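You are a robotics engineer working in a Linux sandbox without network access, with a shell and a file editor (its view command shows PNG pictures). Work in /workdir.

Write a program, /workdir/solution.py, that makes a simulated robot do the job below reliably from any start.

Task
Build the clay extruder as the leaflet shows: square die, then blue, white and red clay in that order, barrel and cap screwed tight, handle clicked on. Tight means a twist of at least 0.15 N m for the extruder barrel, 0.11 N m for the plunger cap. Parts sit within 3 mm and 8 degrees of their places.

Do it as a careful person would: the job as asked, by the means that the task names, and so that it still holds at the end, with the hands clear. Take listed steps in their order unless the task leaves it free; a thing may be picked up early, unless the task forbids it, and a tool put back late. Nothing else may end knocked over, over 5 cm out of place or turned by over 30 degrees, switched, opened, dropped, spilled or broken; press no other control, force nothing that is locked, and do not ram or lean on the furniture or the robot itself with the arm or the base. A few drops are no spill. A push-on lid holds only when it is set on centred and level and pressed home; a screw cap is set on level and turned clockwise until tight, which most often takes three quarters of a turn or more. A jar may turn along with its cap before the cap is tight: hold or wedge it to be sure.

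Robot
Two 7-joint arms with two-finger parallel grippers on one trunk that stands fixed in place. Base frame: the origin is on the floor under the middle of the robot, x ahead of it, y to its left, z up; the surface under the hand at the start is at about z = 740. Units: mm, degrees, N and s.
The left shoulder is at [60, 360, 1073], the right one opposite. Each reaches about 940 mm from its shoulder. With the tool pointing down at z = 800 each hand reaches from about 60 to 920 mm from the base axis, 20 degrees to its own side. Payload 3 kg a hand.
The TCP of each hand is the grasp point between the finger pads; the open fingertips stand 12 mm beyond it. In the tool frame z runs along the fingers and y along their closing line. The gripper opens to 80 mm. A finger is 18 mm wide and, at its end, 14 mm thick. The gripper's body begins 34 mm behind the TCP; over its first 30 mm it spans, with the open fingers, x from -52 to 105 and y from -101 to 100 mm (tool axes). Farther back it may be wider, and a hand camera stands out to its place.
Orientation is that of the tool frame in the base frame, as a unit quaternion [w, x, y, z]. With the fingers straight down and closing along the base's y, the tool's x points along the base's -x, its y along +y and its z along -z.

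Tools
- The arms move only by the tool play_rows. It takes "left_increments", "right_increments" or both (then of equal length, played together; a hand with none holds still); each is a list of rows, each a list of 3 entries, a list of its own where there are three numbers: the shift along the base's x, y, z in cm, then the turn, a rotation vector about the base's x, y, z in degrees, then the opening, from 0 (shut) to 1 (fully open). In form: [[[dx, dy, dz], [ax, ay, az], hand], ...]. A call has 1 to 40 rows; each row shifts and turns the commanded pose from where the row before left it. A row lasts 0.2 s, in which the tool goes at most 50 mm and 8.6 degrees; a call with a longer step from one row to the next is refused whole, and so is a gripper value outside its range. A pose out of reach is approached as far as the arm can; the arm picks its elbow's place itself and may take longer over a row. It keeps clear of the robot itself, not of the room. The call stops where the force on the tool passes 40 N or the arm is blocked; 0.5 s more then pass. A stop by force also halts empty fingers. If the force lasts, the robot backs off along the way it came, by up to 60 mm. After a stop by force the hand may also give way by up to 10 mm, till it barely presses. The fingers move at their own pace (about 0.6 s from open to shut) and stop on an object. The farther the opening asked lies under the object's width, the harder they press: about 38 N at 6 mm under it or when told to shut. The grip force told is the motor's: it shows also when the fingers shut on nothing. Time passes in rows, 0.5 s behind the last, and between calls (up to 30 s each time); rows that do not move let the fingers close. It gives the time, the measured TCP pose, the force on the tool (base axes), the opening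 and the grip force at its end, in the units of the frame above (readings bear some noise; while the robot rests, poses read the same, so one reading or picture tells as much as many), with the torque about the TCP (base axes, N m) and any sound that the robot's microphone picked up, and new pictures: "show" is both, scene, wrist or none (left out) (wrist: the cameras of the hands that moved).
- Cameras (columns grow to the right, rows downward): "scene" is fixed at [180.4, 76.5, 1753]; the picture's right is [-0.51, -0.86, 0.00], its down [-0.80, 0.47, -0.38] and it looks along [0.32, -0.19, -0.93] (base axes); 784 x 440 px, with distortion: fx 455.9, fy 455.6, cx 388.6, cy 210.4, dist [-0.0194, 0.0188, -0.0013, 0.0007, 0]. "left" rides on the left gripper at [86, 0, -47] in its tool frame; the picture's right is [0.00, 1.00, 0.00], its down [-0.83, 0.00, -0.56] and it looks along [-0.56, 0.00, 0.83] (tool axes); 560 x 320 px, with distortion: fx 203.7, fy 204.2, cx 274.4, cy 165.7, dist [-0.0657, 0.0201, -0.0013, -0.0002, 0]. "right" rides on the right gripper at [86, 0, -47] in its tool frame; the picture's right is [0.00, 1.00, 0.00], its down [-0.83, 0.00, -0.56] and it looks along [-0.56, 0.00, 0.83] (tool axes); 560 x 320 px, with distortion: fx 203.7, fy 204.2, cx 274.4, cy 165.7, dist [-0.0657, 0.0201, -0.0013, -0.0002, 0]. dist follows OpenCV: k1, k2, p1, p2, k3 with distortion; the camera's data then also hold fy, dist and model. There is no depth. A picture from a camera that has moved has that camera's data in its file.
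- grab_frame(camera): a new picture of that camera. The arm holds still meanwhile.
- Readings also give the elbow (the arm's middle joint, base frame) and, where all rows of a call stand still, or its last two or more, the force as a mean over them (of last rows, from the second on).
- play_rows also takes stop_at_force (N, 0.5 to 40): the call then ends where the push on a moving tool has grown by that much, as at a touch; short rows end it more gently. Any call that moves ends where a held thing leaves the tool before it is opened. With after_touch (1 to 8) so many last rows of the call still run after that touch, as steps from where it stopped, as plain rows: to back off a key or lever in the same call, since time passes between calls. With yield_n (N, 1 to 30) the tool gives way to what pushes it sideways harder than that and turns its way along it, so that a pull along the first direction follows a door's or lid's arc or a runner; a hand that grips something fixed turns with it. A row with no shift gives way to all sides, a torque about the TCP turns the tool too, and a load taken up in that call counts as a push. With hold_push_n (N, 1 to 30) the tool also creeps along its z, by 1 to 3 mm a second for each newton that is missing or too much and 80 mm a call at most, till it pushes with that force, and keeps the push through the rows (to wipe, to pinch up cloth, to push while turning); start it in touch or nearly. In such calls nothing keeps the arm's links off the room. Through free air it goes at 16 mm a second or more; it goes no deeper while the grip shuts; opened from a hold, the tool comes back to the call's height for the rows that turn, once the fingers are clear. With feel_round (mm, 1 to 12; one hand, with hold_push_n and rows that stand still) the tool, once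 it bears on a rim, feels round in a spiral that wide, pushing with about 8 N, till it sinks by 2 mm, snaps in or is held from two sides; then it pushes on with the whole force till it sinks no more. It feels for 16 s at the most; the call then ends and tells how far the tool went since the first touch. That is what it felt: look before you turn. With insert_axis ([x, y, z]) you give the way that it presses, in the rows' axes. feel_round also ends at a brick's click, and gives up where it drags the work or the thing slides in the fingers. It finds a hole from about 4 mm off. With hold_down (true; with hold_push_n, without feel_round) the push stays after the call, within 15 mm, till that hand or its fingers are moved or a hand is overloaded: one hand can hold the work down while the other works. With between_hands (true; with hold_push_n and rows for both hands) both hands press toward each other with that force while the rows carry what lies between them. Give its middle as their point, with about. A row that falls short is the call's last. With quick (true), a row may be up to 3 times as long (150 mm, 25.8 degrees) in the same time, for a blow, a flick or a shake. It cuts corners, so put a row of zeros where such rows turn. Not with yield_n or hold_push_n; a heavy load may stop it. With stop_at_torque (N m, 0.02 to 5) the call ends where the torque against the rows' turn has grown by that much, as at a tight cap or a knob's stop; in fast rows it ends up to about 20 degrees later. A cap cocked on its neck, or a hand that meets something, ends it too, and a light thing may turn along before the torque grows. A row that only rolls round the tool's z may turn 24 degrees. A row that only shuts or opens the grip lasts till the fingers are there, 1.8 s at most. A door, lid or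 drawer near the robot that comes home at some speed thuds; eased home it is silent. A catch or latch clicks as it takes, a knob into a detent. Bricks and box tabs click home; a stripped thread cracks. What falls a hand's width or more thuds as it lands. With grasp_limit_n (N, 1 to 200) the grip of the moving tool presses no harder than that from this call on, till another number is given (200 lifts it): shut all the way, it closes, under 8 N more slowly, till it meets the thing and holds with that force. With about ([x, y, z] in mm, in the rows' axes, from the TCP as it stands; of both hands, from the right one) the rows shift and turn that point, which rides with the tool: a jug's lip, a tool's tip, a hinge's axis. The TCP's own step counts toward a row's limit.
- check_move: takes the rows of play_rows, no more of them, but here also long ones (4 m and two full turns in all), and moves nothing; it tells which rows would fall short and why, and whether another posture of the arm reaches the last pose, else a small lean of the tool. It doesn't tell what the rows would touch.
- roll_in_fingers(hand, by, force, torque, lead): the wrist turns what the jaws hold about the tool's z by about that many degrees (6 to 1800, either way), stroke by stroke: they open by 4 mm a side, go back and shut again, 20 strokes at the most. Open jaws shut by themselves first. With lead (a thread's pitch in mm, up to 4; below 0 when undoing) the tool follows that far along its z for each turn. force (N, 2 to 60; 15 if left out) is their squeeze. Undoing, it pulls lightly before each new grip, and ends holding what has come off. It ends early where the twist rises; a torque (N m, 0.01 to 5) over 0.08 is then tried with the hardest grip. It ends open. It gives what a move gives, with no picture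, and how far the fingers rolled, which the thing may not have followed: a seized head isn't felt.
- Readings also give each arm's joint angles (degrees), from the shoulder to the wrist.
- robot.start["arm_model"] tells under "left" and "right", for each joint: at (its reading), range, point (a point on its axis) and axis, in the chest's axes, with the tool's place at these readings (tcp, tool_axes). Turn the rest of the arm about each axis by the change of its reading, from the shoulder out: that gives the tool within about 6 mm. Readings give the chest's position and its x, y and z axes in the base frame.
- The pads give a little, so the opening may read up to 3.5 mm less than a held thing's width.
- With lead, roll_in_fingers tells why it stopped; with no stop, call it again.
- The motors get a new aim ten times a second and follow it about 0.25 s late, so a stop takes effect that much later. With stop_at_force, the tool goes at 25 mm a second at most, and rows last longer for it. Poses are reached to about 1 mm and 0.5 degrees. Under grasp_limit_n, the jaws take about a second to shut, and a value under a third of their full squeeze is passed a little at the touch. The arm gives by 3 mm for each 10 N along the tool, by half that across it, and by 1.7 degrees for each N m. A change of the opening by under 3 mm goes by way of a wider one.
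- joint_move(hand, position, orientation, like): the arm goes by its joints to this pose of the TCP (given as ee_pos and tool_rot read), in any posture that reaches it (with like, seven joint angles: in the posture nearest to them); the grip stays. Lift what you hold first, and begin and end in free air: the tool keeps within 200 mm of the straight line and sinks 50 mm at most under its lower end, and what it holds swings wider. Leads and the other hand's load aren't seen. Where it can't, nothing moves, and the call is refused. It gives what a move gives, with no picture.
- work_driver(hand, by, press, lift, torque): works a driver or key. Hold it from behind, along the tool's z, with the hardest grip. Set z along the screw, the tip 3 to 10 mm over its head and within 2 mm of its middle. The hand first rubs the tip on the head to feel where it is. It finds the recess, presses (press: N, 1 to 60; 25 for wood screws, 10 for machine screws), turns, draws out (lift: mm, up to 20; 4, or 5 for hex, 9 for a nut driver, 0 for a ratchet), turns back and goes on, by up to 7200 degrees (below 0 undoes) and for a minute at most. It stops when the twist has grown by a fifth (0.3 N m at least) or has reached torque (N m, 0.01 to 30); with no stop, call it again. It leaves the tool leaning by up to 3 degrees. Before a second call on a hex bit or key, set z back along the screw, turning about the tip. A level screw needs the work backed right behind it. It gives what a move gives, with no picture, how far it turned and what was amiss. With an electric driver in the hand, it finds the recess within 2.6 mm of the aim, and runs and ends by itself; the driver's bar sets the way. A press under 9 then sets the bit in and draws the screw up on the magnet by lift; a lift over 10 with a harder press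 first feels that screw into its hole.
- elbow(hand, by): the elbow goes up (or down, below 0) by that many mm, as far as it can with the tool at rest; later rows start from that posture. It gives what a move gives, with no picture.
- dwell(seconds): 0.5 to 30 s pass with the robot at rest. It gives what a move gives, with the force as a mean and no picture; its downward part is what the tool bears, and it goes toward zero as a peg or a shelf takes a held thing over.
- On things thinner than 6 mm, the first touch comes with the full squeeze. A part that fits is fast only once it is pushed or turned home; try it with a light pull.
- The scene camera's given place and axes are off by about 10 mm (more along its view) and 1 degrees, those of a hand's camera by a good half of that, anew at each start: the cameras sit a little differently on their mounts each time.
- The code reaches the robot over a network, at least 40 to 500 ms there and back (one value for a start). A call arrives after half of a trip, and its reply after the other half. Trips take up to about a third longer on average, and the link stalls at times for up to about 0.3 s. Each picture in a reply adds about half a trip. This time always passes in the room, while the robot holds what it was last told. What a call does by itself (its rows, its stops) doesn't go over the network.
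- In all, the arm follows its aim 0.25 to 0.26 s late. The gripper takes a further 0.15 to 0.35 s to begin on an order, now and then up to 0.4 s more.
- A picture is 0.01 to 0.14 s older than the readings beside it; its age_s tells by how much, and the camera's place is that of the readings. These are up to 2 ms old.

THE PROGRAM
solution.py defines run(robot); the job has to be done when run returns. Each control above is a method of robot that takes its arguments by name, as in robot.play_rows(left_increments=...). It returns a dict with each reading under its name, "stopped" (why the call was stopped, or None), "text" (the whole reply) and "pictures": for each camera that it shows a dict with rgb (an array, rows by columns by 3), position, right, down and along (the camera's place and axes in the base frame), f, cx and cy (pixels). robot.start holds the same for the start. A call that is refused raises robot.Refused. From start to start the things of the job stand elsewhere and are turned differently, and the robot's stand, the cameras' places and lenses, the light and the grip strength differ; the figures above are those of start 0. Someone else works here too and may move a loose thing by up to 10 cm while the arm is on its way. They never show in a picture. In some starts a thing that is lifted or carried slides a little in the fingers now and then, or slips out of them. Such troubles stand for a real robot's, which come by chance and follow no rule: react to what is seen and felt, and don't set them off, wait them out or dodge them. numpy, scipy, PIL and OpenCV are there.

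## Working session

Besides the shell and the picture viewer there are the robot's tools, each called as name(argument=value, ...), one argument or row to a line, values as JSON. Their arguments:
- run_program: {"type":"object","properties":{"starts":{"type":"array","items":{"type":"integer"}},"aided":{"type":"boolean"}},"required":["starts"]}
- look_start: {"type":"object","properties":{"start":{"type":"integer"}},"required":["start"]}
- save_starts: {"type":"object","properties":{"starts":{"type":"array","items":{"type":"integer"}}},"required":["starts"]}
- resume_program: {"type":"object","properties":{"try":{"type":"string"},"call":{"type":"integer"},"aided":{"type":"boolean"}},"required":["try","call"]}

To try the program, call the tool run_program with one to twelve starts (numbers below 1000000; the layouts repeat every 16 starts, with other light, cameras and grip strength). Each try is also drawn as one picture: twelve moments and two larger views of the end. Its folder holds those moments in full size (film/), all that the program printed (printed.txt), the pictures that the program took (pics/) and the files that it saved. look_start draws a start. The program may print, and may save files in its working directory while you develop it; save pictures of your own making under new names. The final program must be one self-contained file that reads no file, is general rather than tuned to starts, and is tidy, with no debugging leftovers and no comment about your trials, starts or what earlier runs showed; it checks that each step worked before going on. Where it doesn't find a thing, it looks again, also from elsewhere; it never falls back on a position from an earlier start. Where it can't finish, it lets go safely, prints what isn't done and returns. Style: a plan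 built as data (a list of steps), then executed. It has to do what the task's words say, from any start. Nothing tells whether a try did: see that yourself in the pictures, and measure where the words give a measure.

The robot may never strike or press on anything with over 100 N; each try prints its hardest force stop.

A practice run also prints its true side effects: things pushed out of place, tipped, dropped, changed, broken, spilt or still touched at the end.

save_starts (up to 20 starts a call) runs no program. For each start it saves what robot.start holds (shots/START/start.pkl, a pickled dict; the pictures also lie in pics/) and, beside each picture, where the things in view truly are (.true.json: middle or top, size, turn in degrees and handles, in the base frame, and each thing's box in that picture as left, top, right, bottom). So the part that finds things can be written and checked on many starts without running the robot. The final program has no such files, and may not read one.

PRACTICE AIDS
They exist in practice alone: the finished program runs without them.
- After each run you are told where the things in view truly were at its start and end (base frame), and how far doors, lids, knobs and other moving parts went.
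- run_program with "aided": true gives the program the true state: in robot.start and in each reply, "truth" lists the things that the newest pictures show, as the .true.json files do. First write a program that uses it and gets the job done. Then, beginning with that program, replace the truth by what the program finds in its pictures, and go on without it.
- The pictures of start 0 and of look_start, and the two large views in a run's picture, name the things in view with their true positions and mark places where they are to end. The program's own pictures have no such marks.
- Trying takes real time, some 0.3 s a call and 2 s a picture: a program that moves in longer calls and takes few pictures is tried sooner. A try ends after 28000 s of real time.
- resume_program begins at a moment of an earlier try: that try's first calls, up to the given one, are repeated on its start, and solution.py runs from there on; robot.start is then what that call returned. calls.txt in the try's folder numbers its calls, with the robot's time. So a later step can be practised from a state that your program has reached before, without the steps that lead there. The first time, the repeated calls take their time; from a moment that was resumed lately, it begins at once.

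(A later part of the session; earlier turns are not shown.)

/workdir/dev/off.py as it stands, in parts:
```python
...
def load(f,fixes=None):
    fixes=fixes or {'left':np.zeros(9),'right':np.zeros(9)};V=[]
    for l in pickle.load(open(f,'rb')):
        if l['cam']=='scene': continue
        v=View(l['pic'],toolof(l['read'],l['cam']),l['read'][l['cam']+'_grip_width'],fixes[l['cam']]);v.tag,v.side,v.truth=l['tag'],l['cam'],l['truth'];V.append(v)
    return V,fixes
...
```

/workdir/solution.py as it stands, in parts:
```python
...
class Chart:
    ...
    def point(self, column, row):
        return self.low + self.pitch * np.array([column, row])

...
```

run_program(
  starts=[178,179,180,181,182,183,184,185,186,187,188,189],
)

```text
start 178: the program ran to its end; ended at 1008 s after 558 calls; force stops 0; side effects: none; picture: runs/050_start178/film.png
truly, at the start (base frame, mm): square die middle [574.0, 191.0, 761.0], turned -77.0 degrees; clay slug middle [825.0, 7.0, 750.0], turned 44.0 degrees; clay slug middle [896.0, -370.0, 750.0], turned -145.0 degrees; clay slug middle [765.0, -186.0, 750.0], turned 93.0 degrees; extruder barrel middle [672.0, 125.0, 802.0], turned -77.0 degrees; plunger cap middle [825.0, -124.0, 781.0], turned 5.0 degrees; tee handle middle [702.0, -99.0, 750.0], turned -17.0 degrees; triangle die middle [587.0, 136.0, 761.0], turned -77.0 degrees; round die middle [600.0, 80.0, 761.0], turned -77.0 degrees; die board middle [626.0, 145.0, 755.0], turned -77.0 degrees; leaf rod middle [675.0, 338.0, 763.0], turned -103.0 degrees; small tile middle [675.0, -250.0, 743.0], turned -90.0 degrees; leaf rod middle [675.0, 397.0, 763.0], turned -80.0 degrees; filler rod middle [675.0, 456.0, 763.0], turned -97.0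 degrees; leaf rod middle [750.0, 397.0, 763.0], turned -91.0 degrees; clay work tile middle [715.0, 455.0, 743.0], turned -90.0 degrees
truly, at the end (base frame, mm): square die middle [710.0, -30.0, 785.0], turned 89.0 degrees; clay slug middle [710.0, -30.0, 798.0], turned -82.0 degrees; clay slug middle [710.0, -31.0, 818.0], turned -159.0 degrees; clay slug middle [711.0, -30.0, 838.0], turned 88.0 degrees; extruder barrel middle [710.0, -30.0, 840.0], turned -97.0 degrees; plunger cap middle [710.0, -30.0, 925.0], turned 0.0 degrees; tee handle middle [710.0, -30.0, 967.0], turned -90.0 degrees; leaf rod middle [675.0, 397.0, 763.0], turned -80.0 degrees; leaf rod middle [675.0, 338.0, 763.0], turned -103.0 degrees; filler rod middle [675.0, 456.0, 763.0], turned -97.0 degrees; filler rod middle [675.0, 513.0, 763.0], turned -85.0 degrees; triangle die middle [587.0, 136.0, 761.0], turned -77.0 degrees
lay the square die in the cup: the square die slipped out of the fingers

start 179: the program ran to its end; ended at 1108 s after 568 calls; force stops 0; side effects: none; picture: runs/050_start179/film.png
truly, at the start (base frame, mm): square die middle [521.0, 237.0, 761.0], turned -91.0 degrees; clay slug middle [691.0, -20.0, 750.0], turned 89.0 degrees; clay slug middle [628.0, -121.0, 750.0], turned 104.0 degrees; clay slug middle [674.0, -108.0, 750.0], turned 56.0 degrees; extruder barrel middle [600.0, 149.0, 802.0], turned -91.0 degrees; plunger cap middle [502.0, -98.0, 781.0], turned -97.0 degrees; tee handle middle [664.0, -188.0, 750.0], turned 54.0 degrees; small tile middle [575.0, -250.0, 743.0], turned -90.0 degrees; leaf rod middle [575.0, 338.0, 763.0], turned -103.0 degrees; triangle die middle [520.0, 180.0, 761.0], turned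 -91.0 degrees; die board middle [560.0, 179.0, 755.0], turned -91.0 degrees; leaf rod middle [650.0, 397.0, 763.0], turned -91.0 degrees; round die middle [520.0, 123.0, 761.0], turned -91.0 degrees; leaf rod middle [575.0, 397.0, 763.0], turned -80.0 degrees; leaflet middle [856.0, 37.0, 873.0], turned -96.0 degrees; filler rod middle [655.0, 456.0, 763.0], turned -90.0 degrees
truly, at the end (base frame, mm): clay slug middle [610.0, -29.0, 838.0], turned 50.0 degrees; extruder barrel middle [610.0, -30.0, 840.0], turned -97.0 degrees; plunger cap middle [610.0, -30.0, 925.0], turned -106.0 degrees; tee handle middle [610.0, -30.0, 967.0], turned 90.0 degrees; leaf rod middle [575.0, 397.0, 763.0], turned -80.0 degrees; leaf rod middle [575.0, 338.0, 763.0], turned -103.0 degrees; filler rod middle [575.0, 456.0, 763.0], turned -97.0 degrees; filler rod middle [575.0, 513.0, 763.0], turned -85.0 degrees; leaf rod middle [650.0, 397.0, 763.0], turned -91.0 degrees; triangle die middle [520.0, 180.0, 761.0], turned -91.0 degrees; small tile middle [575.0, -250.0, 743.0], turned -90.0 degrees; clay work tile middle [615.0, 455.0, 743.0], turned -90.0 degrees; filler rod middle [575.0, 570.0, 763.0], turned -102.0 degrees; filler rod middle [655.0, 456.0, 763.0], turned -90.0 degrees; filler rod middle [655.0, 513.0, 763.0], turned -91.0 degrees; die board middle [560.0, 179.0, 755.0], turned -91.0 degrees

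start 180: the program ran to its end; ended at 933 s after 462 calls; force stops 0; side effects: none; picture: runs/050_start180/film.png
truly, at the start (base frame, mm): square die middle [642.0, 211.0, 761.0], turned -91.0 degrees; clay slug middle [503.0, -187.0, 750.0], turned -69.0 degrees; clay slug middle [446.0, -328.0, 750.0], turned -7.0 degrees; clay slug middle [594.0, -9.0, 750.0], turned -10.0 degrees; extruder barrel middle [720.0, 123.0, 802.0], turned -91.0 degrees; plunger cap middle [562.0, -62.0, 781.0], turned 54.0 degrees; tee handle middle [708.0, -456.0, 750.0], turned 111.0 degrees; small tile middle [625.0, -300.0, 743.0], turned -90.0 degrees; triangle die middle [641.0, 154.0, 761.0], turned -91.0 degrees; round die middle [640.0, 97.0, 761.0], turned -91.0 degrees; leaf rod middle [625.0, 288.0, 763.0], turned -103.0 degrees; die board middle [681.0, 153.0, 755.0], turned -91.0 degrees; leaf rod middle [625.0, 347.0, 763.0], turned -80.0 degrees; leaf rod middle [700.0, 347.0, 763.0], turned -91.0 degrees; filler rod middle [625.0, 406.0, 763.0], turned -97.0 degrees; filler rod middle [705.0, 406.0, 763.0], turned -90.0 degrees
truly, at the end (base frame, mm): extruder barrel middle [660.0, -80.0, 840.0], turned -111.0 degrees; plunger cap middle [660.0, -80.0, 925.0], turned 46.0 degrees; tee handle middle [660.0, -80.0, 967.0], turned -90.0 degrees; filler rod middle [625.0, 406.0, 763.0], turned -97.0 degrees; leaf rod middle [625.0, 347.0, 763.0], turned -80.0 degrees; filler rod middle [625.0, 463.0, 763.0], turned -85.0 degrees; leaf rod middle [625.0, 288.0, 763.0], turned -103.0 degrees; filler rod middle [625.0, 520.0, 763.0], turned -102.0 degrees; small tile middle [625.0, -300.0, 743.0], turned -90.0 degrees; clay work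 tile middle [665.0, 405.0, 743.0], turned -90.0 degrees; leaf rod middle [700.0, 347.0, 763.0], turned -91.0 degrees; filler rod middle [705.0, 406.0, 763.0], turned -90.0 degrees; filler rod middle [705.0, 463.0, 763.0], turned -91.0 degrees

start 181: the program ran to its end; ended at 855 s after 494 calls; force stops 0; side effects: none; picture: runs/050_start181/film.png
truly, at the start (base frame, mm): square die middle [574.0, 220.0, 761.0], turned -96.0 degrees; clay slug middle [754.0, -46.0, 750.0], turned -73.0 degrees; clay slug middle [728.0, -156.0, 750.0], turned -28.0 degrees; clay slug middle [488.0, -331.0, 750.0], turned -32.0 degrees; extruder barrel middle [644.0, 124.0, 802.0], turned -96.0 degrees; plunger cap middle [481.0, -55.0, 781.0], turned 35.0 degrees; tee handle middle [457.0, -263.0, 750.0], turned 137.0 degrees; triangle die middle [568.0, 163.0, 761.0], turned -96.0 degrees; small tile middle [575.0, -250.0, 743.0], turned -90.0 degrees; die board middle [608.0, 159.0, 755.0], turned -96.0 degrees; round die middle [562.0, 106.0, 761.0], turned -96.0 degrees; leaf rod middle [575.0, 338.0, 763.0], turned -103.0 degrees; leaf rod middle [650.0, 397.0, 763.0], turned -91.0 degrees; leaf rod middle [575.0, 397.0, 763.0], turned -80.0 degrees; filler rod middle [655.0, 456.0, 763.0], turned -90.0 degrees; filler rod middle [575.0, 456.0, 763.0], turned -97.0 degrees
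truly, at the end (base frame, mm): square die middle [610.0, -30.0, 785.0], turned -92.0 degrees; clay slug middle [610.0, -29.0, 798.0], turned -79.0 degrees; clay slug middle [609.0, -29.0, 818.0], turned -27.0 degrees; clay slug middle [610.0, -30.0, 838.0], turned -27.0 degrees; extruder barrel middle [610.0, -30.0, 840.0], turned -110.0 degrees; plunger cap middle [610.0, -30.0, 925.0], turned 41.0 degrees; tee handle middle [610.0, -30.0, 967.0], turned 90.0 degrees; leaf rod middle [575.0, 397.0, 763.0], turned -80.0 degrees; leaf rod middle [575.0, 338.0, 763.0], turned -103.0 degrees; filler rod middle [575.0, 456.0, 763.0], turned -97.0 degrees; filler rod middle [575.0, 513.0, 763.0], turned -85.0 degrees; leaf rod middle [650.0, 397.0, 763.0], turned -91.0 degrees; small tile middle [575.0, -250.0, 743.0], turned -90.0 degrees; clay work tile middle [615.0, 455.0, 743.0], turned -90.0 degrees; filler rod middle [575.0, 570.0, 763.0], turned -102.0 degrees; filler rod middle [655.0, 456.0, 763.0], turned -90.0 degrees

start 182: the program ran to its end; ended at 950 s after 540 calls; force stops 0; side effects: none; picture: runs/050_start182/film.png
truly, at the start (base frame, mm): square die middle [643.0, 189.0, 761.0], turned -79.0 degrees; clay slug middle [479.0, -43.0, 750.0], turned 1.0 degrees; clay slug middle [614.0, -120.0, 756.0], turned 98.0 degrees; clay slug middle [486.0, -376.0, 750.0], turned 150.0 degrees; extruder barrel middle [738.0, 119.0, 802.0], turned -79.0 degrees; plunger cap middle [581.0, -15.0, 781.0], turned -91.0 degrees; tee handle middle [767.0, -171.0, 750.0], turned 103.0 degrees; leaf rod middle [625.0, 338.0, 763.0], turned -103.0 degrees; triangle die middle [654.0, 133.0, 761.0], turned -79.0 degrees; leaf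 rod middle [625.0, 397.0, 763.0], turned -80.0 degrees; die board middle [693.0, 141.0, 755.0], turned -79.0 degrees; round die middle [665.0, 77.0, 761.0], turned -79.0 degrees; leaf rod middle [700.0, 397.0, 763.0], turned -91.0 degrees; small tile middle [622.0, -211.0, 743.0], turned -96.0 degrees; filler rod middle [625.0, 456.0, 763.0], turned -97.0 degrees; filler rod middle [705.0, 456.0, 763.0], turned -90.0 degrees
truly, at the end (base frame, mm): square die middle [660.0, -30.0, 785.0], turned -89.0 degrees; clay slug middle [659.0, -30.0, 798.0], turned -25.0 degrees; clay slug middle [660.0, -30.0, 818.0], turned 107.0 degrees; clay slug middle [660.0, -31.0, 838.0], turned 144.0 degrees; extruder barrel middle [660.0, -30.0, 840.0], turned -83.0 degrees; plunger cap middle [660.0, -30.0, 925.0], turned -87.0 degrees; tee handle middle [660.0, -30.0, 967.0], turned 91.0 degrees; leaf rod middle [625.0, 397.0, 763.0], turned -80.0 degrees; leaf rod middle [625.0, 338.0, 763.0], turned -103.0 degrees; filler rod middle [625.0, 456.0, 763.0], turned -97.0 degrees; filler rod middle [625.0, 513.0, 763.0], turned -85.0 degrees; filler rod middle [625.0, 570.0, 763.0], turned -102.0 degrees; clay work tile middle [665.0, 455.0, 743.0], turned -90.0 degrees; leaf rod middle [700.0, 397.0, 763.0], turned -91.0 degrees; small tile middle [622.0, -211.0, 743.0], turned -96.0 degrees; filler rod middle [705.0, 456.0, 763.0], turned -90.0 degrees
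screw the barrel in: the barrel slipped out of the fingers

start 183: the program ran to its end; ended at 987 s after 513 calls; force stops 0; side effects: none; picture: runs/050_start183/film.png
truly, at the start (base frame, mm): square die middle [763.0, 162.0, 761.0], turned -102.0 degrees; clay slug middle [844.0, -220.0, 750.0], turned 9.0 degrees; clay slug middle [840.0, -290.0, 750.0], turned -153.0 degrees; clay slug middle [811.0, -387.0, 750.0], turned 142.0 degrees; extruder barrel middle [824.0, 61.0, 802.0], turned -102.0 degrees; plunger cap middle [862.0, -70.0, 781.0], turned 33.0 degrees; tee handle middle [668.0, -70.0, 750.0], turned 136.0 degrees; leaf rod middle [725.0, 238.0, 763.0], turned -103.0 degrees; triangle die middle [752.0, 106.0, 761.0], turned -102.0 degrees; round die middle [740.0, 51.0, 761.0], turned -102.0 degrees; leaf rod middle [725.0, 297.0, 763.0], turned -80.0 degrees; small tile middle [725.0, -350.0, 743.0], turned -90.0 degrees; die board middle [791.0, 98.0, 755.0], turned -102.0 degrees; filler rod middle [725.0, 356.0, 763.0], turned -97.0 degrees; leaf rod middle [800.0, 297.0, 763.0], turned -91.0 degrees; clay work tile middle [765.0, 355.0, 743.0], turned -90.0 degrees
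truly, at the end (base frame, mm): square die middle [760.0, -130.0, 785.0], turned 2.0 degrees; clay slug middle [761.0, -130.0, 798.0], turned 7.0 degrees; clay slug middle [759.0, -129.0, 818.0], turned -171.0 degrees; clay slug middle [760.0, -130.0, 838.0], turned 144.0 degrees; extruder barrel middle [760.0, -130.0, 840.0], turned -96.0 degrees; plunger cap middle [760.0, -130.0, 925.0], turned 4.0 degrees; tee handle middle [760.0, -130.0, 967.0], turned -90.0 degrees; filler rod middle [725.0, 413.0, 763.0], turned -85.0 degrees; filler rod middle [725.0, 356.0, 763.0], turned -97.0 degrees

start 184: the program ran to its end; ended at 966 s after 557 calls; force stops 0; side effects: none; picture: runs/050_start184/film.png
truly, at the start (base frame, mm): square die middle [491.0, 202.0, 761.0], turned -86.0 degrees; clay slug middle [662.0, -210.0, 750.0], turned 50.0 degrees; clay slug middle [384.0, -205.0, 750.0], turned 36.0 degrees; clay slug middle [609.0, 2.0, 750.0], turned 25.0 degrees; extruder barrel middle [577.0, 120.0, 802.0], turned -86.0 degrees; plunger cap middle [663.0, -73.0, 781.0], turned 137.0 degrees; tee handle middle [749.0, -274.0, 750.0], turned 109.0 degrees; triangle die middle [495.0, 145.0, 761.0], turned -86.0 degrees; round die middle [498.0, 88.0, 761.0], turned -86.0 degrees; die board middle [535.0, 147.0, 755.0], turned -86.0 degrees; leaf rod middle [525.0, 288.0, 763.0], turned -103.0 degrees; leaf rod middle [525.0, 347.0, 763.0], turned -80.0 degrees; leaf rod middle [600.0, 347.0, 763.0], turned -91.0 degrees; small tile middle [525.0, -300.0, 743.0], turned -90.0 degrees; leaflet middle [828.0, 14.0, 873.0], turned -91.0 degrees; filler rod middle [525.0, 406.0, 763.0], turned -97.0 degrees
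truly, at the end (base frame, mm): square die middle [560.0, -80.0, 785.0], turned -87.0 degrees; clay slug middle [560.0, -79.0, 798.0], turned 56.0 degrees; clay slug middle [561.0, -80.0, 818.0], turned 43.0 degrees; clay slug middle [560.0, -80.0, 838.0], turned 17.0 degrees; extruder barrel middle [560.0, -80.0, 840.0], turned -106.0 degrees; plunger cap middle [560.0, -80.0, 925.0], turned 139.0 degrees; tee handle middle [560.0, -80.0, 967.0], turned 90.0 degrees; filler rod middle [525.0, 406.0, 763.0], turned -97.0 degrees; leaf rod middle [525.0, 347.0, 763.0], turned -80.0 degrees; filler rod middle [525.0, 463.0, 763.0], turned -85.0 degrees; leaf rod middle [525.0, 288.0, 763.0], turned -103.0 degrees; filler rod middle [525.0, 520.0, 763.0], turned -102.0 degrees; small tile middle [525.0, -300.0, 743.0], turned -90.0 degrees; leaf rod middle [600.0, 347.0, 763.0], turned -91.0 degrees; filler rod middle [605.0, 406.0, 763.0], turned -90.0 degrees; clay work tile middle [565.0, 405.0, 743.0], turned -90.0 degrees

start 185: the program ran to its end; ended at 999 s after 539 calls; force stops 0; side effects: none; picture: runs/050_start185/film.png
truly, at the start (base frame, mm): square die middle [535.0, 206.0, 761.0], turned -94.0 degrees; clay slug middle [679.0, -303.0, 750.0], turned 44.0 degrees; clay slug middle [675.0, -185.0, 750.0], turned -10.0 degrees; clay slug middle [478.0, -344.0, 750.0], turned 91.0 degrees; extruder barrel middle [609.0, 114.0, 802.0], turned -94.0 degrees; plunger cap middle [529.0, -195.0, 781.0], turned 82.0 degrees; tee handle middle [368.0, -262.0, 750.0], turned 96.0 degrees; small tile middle [539.0, -339.0, 743.0], turned -86.0 degrees; triangle die middle [532.0, 149.0, 761.0], turned -94.0 degrees; die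 board middle [571.0, 147.0, 755.0], turned -94.0 degrees; round die middle [528.0, 92.0, 761.0], turned -94.0 degrees; leaf rod middle [525.0, 288.0, 763.0], turned -103.0 degrees; leaf rod middle [600.0, 347.0, 763.0], turned -91.0 degrees; leaflet middle [873.0, -16.0, 873.0], turned -88.0 degrees; leaf rod middle [525.0, 347.0, 763.0], turned -80.0 degrees; filler rod middle [605.0, 406.0, 763.0], turned -90.0 degrees
truly, at the end (base frame, mm): square die middle [560.0, -81.0, 785.0], turned -91.0 degrees; clay slug middle [560.0, -79.0, 838.0], turned -67.0 degrees; extruder barrel middle [560.0, -80.0, 840.0], turned -114.0 degrees; plunger cap middle [560.0, -80.0, 925.0], turned 77.0 degrees; tee handle middle [560.0, -80.0, 967.0], turned 90.0 degrees; filler rod middle [525.0, 406.0, 763.0], turned -97.0 degrees; leaf rod middle [525.0, 347.0, 763.0], turned -80.0 degrees; filler rod middle [525.0, 463.0, 763.0], turned -85.0 degrees; leaf rod middle [525.0, 288.0, 763.0], turned -103.0 degrees; filler rod middle [525.0, 520.0, 763.0], turned -102.0 degrees; small tile middle [539.0, -339.0, 743.0], turned -86.0 degrees; leaf rod middle [600.0, 347.0, 763.0], turned -91.0 degrees; filler rod middle [605.0, 406.0, 763.0], turned -90.0 degrees; clay work tile middle [565.0, 405.0, 743.0], turned -90.0 degrees; filler rod middle [605.0, 463.0, 763.0], turned -91.0 degrees; filler rod middle [605.0, 520.0, 763.0], turned -93.0 degrees

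start 186: the program ran to its end; ended at 808 s after 508 calls; force stops 0; side effects: none; picture: runs/050_start186/film.png
truly, at the start (base frame, mm): square die middle [571.0, 201.0, 761.0], turned -112.0 degrees; clay slug middle [661.0, -418.0, 750.0], turned 132.0 degrees; clay slug middle [627.0, -277.0, 750.0], turned 73.0 degrees; clay slug middle [547.0, -203.0, 756.0], turned -53.0 degrees; extruder barrel middle [612.0, 90.0, 802.0], turned -112.0 degrees; plunger cap middle [657.0, -170.0, 781.0], turned 146.0 degrees; tee handle middle [679.0, -294.0, 750.0], turned 75.0 degrees; small tile middle [520.0, -243.0, 743.0], turned -87.0 degrees; triangle die middle [549.0, 148.0, 761.0], turned -112.0 degrees; round die middle [527.0, 95.0, 761.0], turned -112.0 degrees; die board middle [586.0, 133.0, 755.0], turned -112.0 degrees; leaf rod middle [525.0, 288.0, 763.0], turned -103.0 degrees; leaf rod middle [600.0, 347.0, 763.0], turned -91.0 degrees; leaf rod middle [525.0, 347.0, 763.0], turned -80.0 degrees; filler rod middle [605.0, 406.0, 763.0], turned -90.0 degrees
truly, at the end (base frame, mm): clay slug middle [560.0, -79.0, 798.0], turned 132.0 degrees; clay slug middle [560.0, -79.0, 818.0], turned 56.0 degrees; extruder barrel middle [560.0, -80.0, 840.0], turned -130.0 degrees; plunger cap middle [560.0, -80.0, 925.0], turned 145.0 degrees; tee handle middle [560.0, -80.0, 967.0], turned 90.0 degrees; filler rod middle [525.0, 406.0, 763.0], turned -97.0 degrees; leaf rod middle [525.0, 347.0, 763.0], turned -80.0 degrees; filler rod middle [525.0, 463.0, 763.0], turned -85.0 degrees; leaf rod middle [525.0, 288.0, 763.0], turned -103.0 degrees; filler rod middle [525.0, 520.0, 763.0], turned -102.0 degrees; leaf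 rod middle [600.0, 347.0, 763.0], turned -91.0 degrees; filler rod middle [605.0, 406.0, 763.0], turned -90.0 degrees; clay work tile middle [565.0, 405.0, 743.0], turned -90.0 degrees; filler rod middle [605.0, 463.0, 763.0], turned -91.0 degrees; small tile middle [520.0, -243.0, 743.0], turned -87.0 degrees; filler rod middle [605.0, 520.0, 763.0], turned -93.0 degrees

start 187: the program ran to its end; ended at 859 s after 483 calls; force stops 0; side effects: none; picture: runs/050_start187/film.png
truly, at the start (base frame, mm): square die middle [675.0, 109.0, 761.0], turned -91.0 degrees; clay slug middle [767.0, -184.0, 750.0], turned 96.0 degrees; clay slug middle [502.0, -209.0, 756.0], turned 1.0 degrees; clay slug middle [550.0, -263.0, 756.0], turned -131.0 degrees; extruder barrel middle [753.0, 20.0, 802.0], turned -91.0 degrees; plunger cap middle [681.0, -363.0, 781.0], turned 17.0 degrees; tee handle middle [760.0, -324.0, 750.0], turned -104.0 degrees; small tile middle [542.0, -292.0, 743.0], turned -58.0 degrees; triangle die middle [673.0, 52.0, 761.0], turned -91.0 degrees; round die middle [672.0, -5.0, 761.0], turned -91.0 degrees; leaf rod middle [625.0, 238.0, 763.0], turned -103.0 degrees; die board middle [713.0, 51.0, 755.0], turned -91.0 degrees; leaf rod middle [625.0, 297.0, 763.0], turned -80.0 degrees; leaf rod middle [700.0, 297.0, 763.0], turned -91.0 degrees; filler rod middle [625.0, 356.0, 763.0], turned -97.0 degrees
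truly, at the end (base frame, mm): square die middle [661.0, -130.0, 785.0], turned -91.0 degrees; clay slug middle [660.0, -129.0, 798.0], turned 98.0 degrees; clay slug middle [659.0, -130.0, 818.0], turned 8.0 degrees; extruder barrel middle [660.0, -130.0, 840.0], turned -110.0 degrees; plunger cap middle [660.0, -130.0, 925.0], turned 5.0 degrees; tee handle middle [660.0, -130.0, 967.0], turned -90.0 degrees; small tile middle [542.0, -292.0, 743.0], turned -58.0 degrees; filler rod middle [625.0, 413.0, 763.0], turned -85.0 degrees; filler rod middle [625.0, 356.0, 763.0], turned -97.0 degrees; filler rod middle [625.0, 470.0, 763.0], turned -102.0 degrees; leaf rod middle [625.0, 297.0, 763.0], turned -80.0 degrees; leaf rod middle [625.0, 238.0, 763.0], turned -103.0 degrees; clay work tile middle [665.0, 355.0, 743.0], turned -90.0 degrees; filler rod middle [705.0, 413.0, 763.0], turned -91.0 degrees; filler rod middle [705.0, 356.0, 763.0], turned -90.0 degrees; leaf rod middle [700.0, 297.0, 763.0], turned -91.0 degrees

start 188: the program ran to its end; ended at 880 s after 529 calls; force stops 0; side effects: none; picture: runs/050_start188/film.png
truly, at the start (base frame, mm): square die middle [456.0, 210.0, 761.0], turned -91.0 degrees; clay slug middle [474.0, -10.0, 750.0], turned 99.0 degrees; clay slug middle [585.0, 28.0, 750.0], turned 69.0 degrees; clay slug middle [647.0, -27.0, 750.0], turned 130.0 degrees; extruder barrel middle [535.0, 122.0, 802.0], turned -91.0 degrees; plunger cap middle [340.0, -248.0, 781.0], turned 89.0 degrees; tee handle middle [620.0, -189.0, 750.0], turned 34.0 degrees; leaflet middle [824.0, -60.0, 873.0], turned -98.0 degrees; leaf rod middle [525.0, 347.0, 763.0], turned -80.0 degrees; leaf rod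 middle [600.0, 347.0, 763.0], turned -91.0 degrees; leaf rod middle [525.0, 288.0, 763.0], turned -103.0 degrees; filler rod middle [525.0, 406.0, 763.0], turned -97.0 degrees; filler rod middle [605.0, 406.0, 763.0], turned -90.0 degrees; filler rod middle [525.0, 463.0, 763.0], turned -85.0 degrees; clay work tile middle [565.0, 405.0, 743.0], turned -90.0 degrees; filler rod middle [605.0, 463.0, 763.0], turned -91.0 degrees
truly, at the end (base frame, mm): extruder barrel middle [560.0, -80.0, 840.0], turned -107.0 degrees; plunger cap middle [560.0, -80.0, 925.0], turned 93.0 degrees; tee handle middle [560.0, -80.0, 967.0], turned 90.0 degrees; filler rod middle [525.0, 406.0, 763.0], turned -97.0 degrees; leaf rod middle [525.0, 347.0, 763.0], turned -80.0 degrees; filler rod middle [525.0, 463.0, 763.0], turned -85.0 degrees; leaf rod middle [525.0, 288.0, 763.0], turned -103.0 degrees; filler rod middle [525.0, 520.0, 763.0], turned -102.0 degrees; small tile middle [525.0, -300.0, 743.0], turned -90.0 degrees; leaf rod middle [600.0, 347.0, 763.0], turned -91.0 degrees; filler rod middle [605.0, 406.0, 763.0], turned -90.0 degrees; clay work tile middle [565.0, 405.0, 743.0], turned -90.0 degrees; filler rod middle [605.0, 463.0, 763.0], turned -91.0 degrees; filler rod middle [605.0, 520.0, 763.0], turned -93.0 degrees; triangle die middle [455.0, 153.0, 761.0], turned -91.0 degrees; die board middle [495.0, 153.0, 755.0], turned -91.0 degrees

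start 189: the program ran to its end; ended at 824 s after 507 calls; force stops 0; side effects: none; picture: runs/050_start189/film.png
truly, at the start (base frame, mm): square die middle [608.0, 197.0, 761.0], turned -91.0 degrees; clay slug middle [506.0, -38.0, 750.0], turned -71.0 degrees; clay slug middle [779.0, -172.0, 750.0], turned -132.0 degrees; clay slug middle [692.0, -145.0, 750.0], turned 128.0 degrees; extruder barrel middle [686.0, 108.0, 802.0], turned -91.0 degrees; plunger cap middle [725.0, -92.0, 781.0], turned 21.0 degrees; tee handle middle [736.0, -292.0, 750.0], turned -30.0 degrees; leaf rod middle [575.0, 338.0, 763.0], turned -103.0 degrees; triangle die middle [607.0, 140.0, 761.0], turned -91.0 degrees; leaf rod middle [575.0, 397.0, 763.0], turned -80.0 degrees; small tile middle [575.0, -250.0, 743.0], turned -90.0 degrees; round die middle [606.0, 83.0, 761.0], turned -91.0 degrees; leaf rod middle [650.0, 397.0, 763.0], turned -91.0 degrees; die board middle [647.0, 139.0, 755.0], turned -91.0 degrees; filler rod middle [575.0, 456.0, 763.0], turned -97.0 degrees; filler rod middle [655.0, 456.0, 763.0], turned -90.0 degrees
truly, at the end (base frame, mm): square die middle [610.0, -30.0, 785.0], turned -92.0 degrees; clay slug middle [609.0, -30.0, 798.0], turned -40.0 degrees; clay slug middle [611.0, -30.0, 818.0], turned -116.0 degrees; clay slug middle [610.0, -30.0, 838.0], turned 122.0 degrees; extruder barrel middle [610.0, -30.0, 840.0], turned -101.0 degrees; plunger cap middle [610.0, -30.0, 925.0], turned 19.0 degrees; tee handle middle [610.0, -30.0, 967.0], turned -90.0 degrees; leaf rod middle [575.0, 397.0, 763.0], turned -80.0 degrees; leaf rod middle [575.0, 338.0, 763.0], turned -103.0 degrees; filler rod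 middle [575.0, 456.0, 763.0], turned -97.0 degrees; filler rod middle [575.0, 513.0, 763.0], turned -85.0 degrees; leaf rod middle [650.0, 397.0, 763.0], turned -91.0 degrees; small tile middle [575.0, -250.0, 743.0], turned -90.0 degrees; clay work tile middle [615.0, 455.0, 743.0], turned -90.0 degrees; filler rod middle [575.0, 570.0, 763.0], turned -102.0 degrees; filler rod middle [655.0, 456.0, 763.0], turned -90.0 degrees
```

```bash
cd /workdir; ls runs/050_start178/pics | head -4; python3 - <<'E'
import glob, json, numpy as np
from PIL import Image, ImageDraw
cups={178:(710,-30),179:(610,-30),180:(660,-80),181:(610,-30),182:(660,-30),183:(760,-130),184:(560,-80),185:(560,-80),186:(560,-80),187:(660,-130),188:(560,-80),189:(610,-30)}
S=110
M=Image.new('RGB',(2*(5*S+196+10),6*S))
for i,(s,c) in enumerate(cups.items()):
    r=f'runs/050_start{s}'
    crops=[]
    for j in sorted(glob.glob(r+'/pics/*.json')):
        if 'scene' in j or 'true' in j: continue
        d=json.load(open(j))
        p=np.array(d['position'])
        if np.linalg.norm(p[:2]-c)<14:
            z=796 if not crops and p[2]<960 else 893
            v=np.array([*c,z])-p
            q=np.array([v@d['right'],v@d['down'],v@d['along']])
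            u=d['cx']+d['f']*q[0]/q[2]; w=d['cy']+d['f']*q[1]/q[2]
            im=Image.open(j[:-5]+'.png').convert('RGB').crop((int(u-32),int(w-32),int(u+32),int(w+32))).resize((S,S),Image.LANCZOS)
            crops.append(im.point(lambda x:255*(x/255)**0.7))
    x0,y0=(i//6)*(5*S+206),(i%6)*S
    for k,im in enumerate(crops[-5:]): M.paste(im,(x0+k*S,y0))
    M.paste(Image.open(sorted(glob.glob(r+'/film/11_*.png'))[0]).convert('RGB').crop((0,20,640,380)).resize((196,S),Image.LANCZOS),(x0+5*S,y0))
    ImageDraw.Draw(M).text((x0+2,y0+2),str(s),fill=(255,255,0))
    print(s,len(crops))
M.save('dev/bores_050.png')
E
cmp solution.py runs/050_start189/solution.py && echo same
```

```text
000_left.json
000_left.png
000_right.json
000_right.png
178 6
179 5
180 5
181 5
182 5
183 5
184 5
185 5
186 5
187 5
188 5
189 5
same
```

View /workdir/dev/bores_050.png

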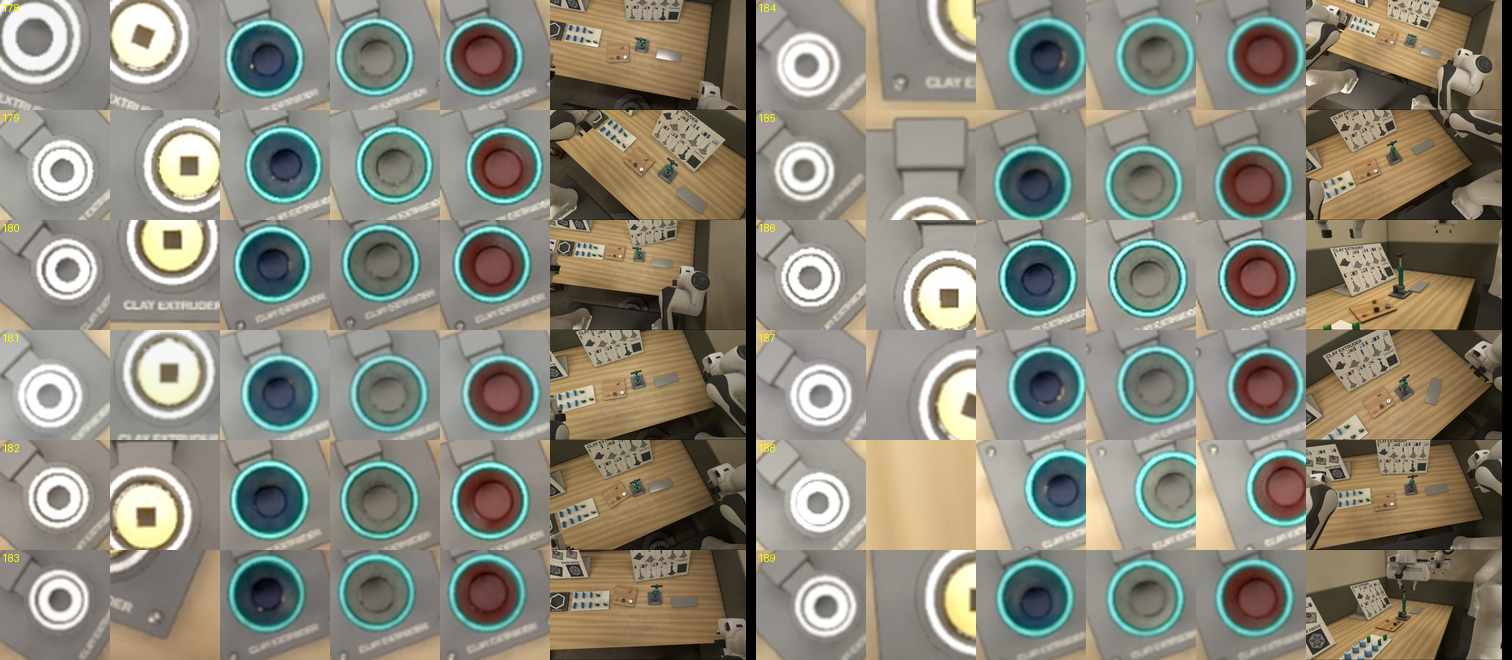

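```bash
cd /workdir && python3 - <<'E'
import glob, json, numpy as np, cv2
cups={179:(610,-30),180:(660,-80),186:(560,-80),188:(560,-80)}
out=[]
for s,c in cups.items():
    js=[]
    for j in sorted(glob.glob(f'runs/050_start{s}/pics/*.json')):
        if 'scene' in j or 'true' in j: continue
        d=json.load(open(j))
        if np.linalg.norm(np.array(d['position'])[:2]-c)<14: js.append((j,d))
    j,d=js[1]
    g=np.linspace(22,-22,264)
    P=np.stack([np.add.outer(g,0*g)+c[0],np.add.outer(0*g,g)+c[1],np.full((264,264),788.)],-1)-d['position']
    q=P@np.array([d['right'],d['down'],d['along']]).T
    K=np.array([[d['f'],0,d['cx']],[0,d.get('fy',d['f']),d['cy']],[0,0,1]])
    px=cv2.projectPoints(q.reshape(-1,3),np.zeros(3),np.zeros(3),K,np.array(d['dist']))[0].reshape(264,264,2).astype(np.float32)
    im=cv2.remap(cv2.imread(j[:-5]+'.png'),px[...,0],px[...,1],cv2.INTER_CUBIC)
    dark=(cv2.cvtColor(im,cv2.COLOR_BGR2GRAY)<130).astype(np.uint8)
    cs=[k for k in cv2.findContours(dark,cv2.RETR_LIST,cv2.CHAIN_APPROX_NONE)[0] if 1200<cv2.contourArea(k)<3500]
    print(s,[round((cv2.minAreaRect(k)[2]+45)%90-45,1) for k in cs])
    cv2.putText(im,str(s),(4,16),0,0.6,(0,0,255),2); out.append(im)
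cv2.imwrite('dev/dies_050.png',np.hstack(out))
E
```

```text
179 [0.0]
180 [0.0]
186 [0.0]
188 [0.0, 0.0, 0.0]
```

View /workdir/dev/dies_050.png

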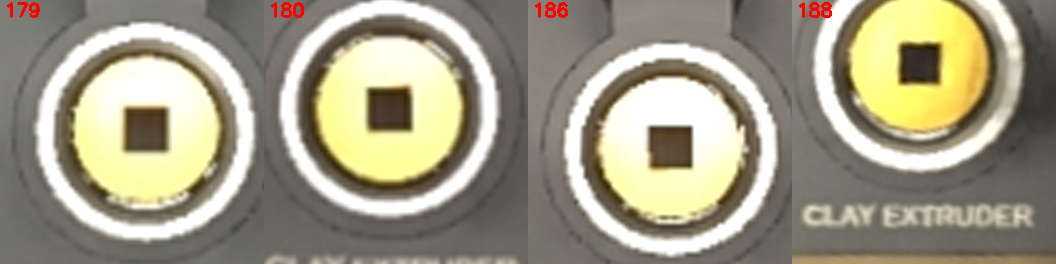

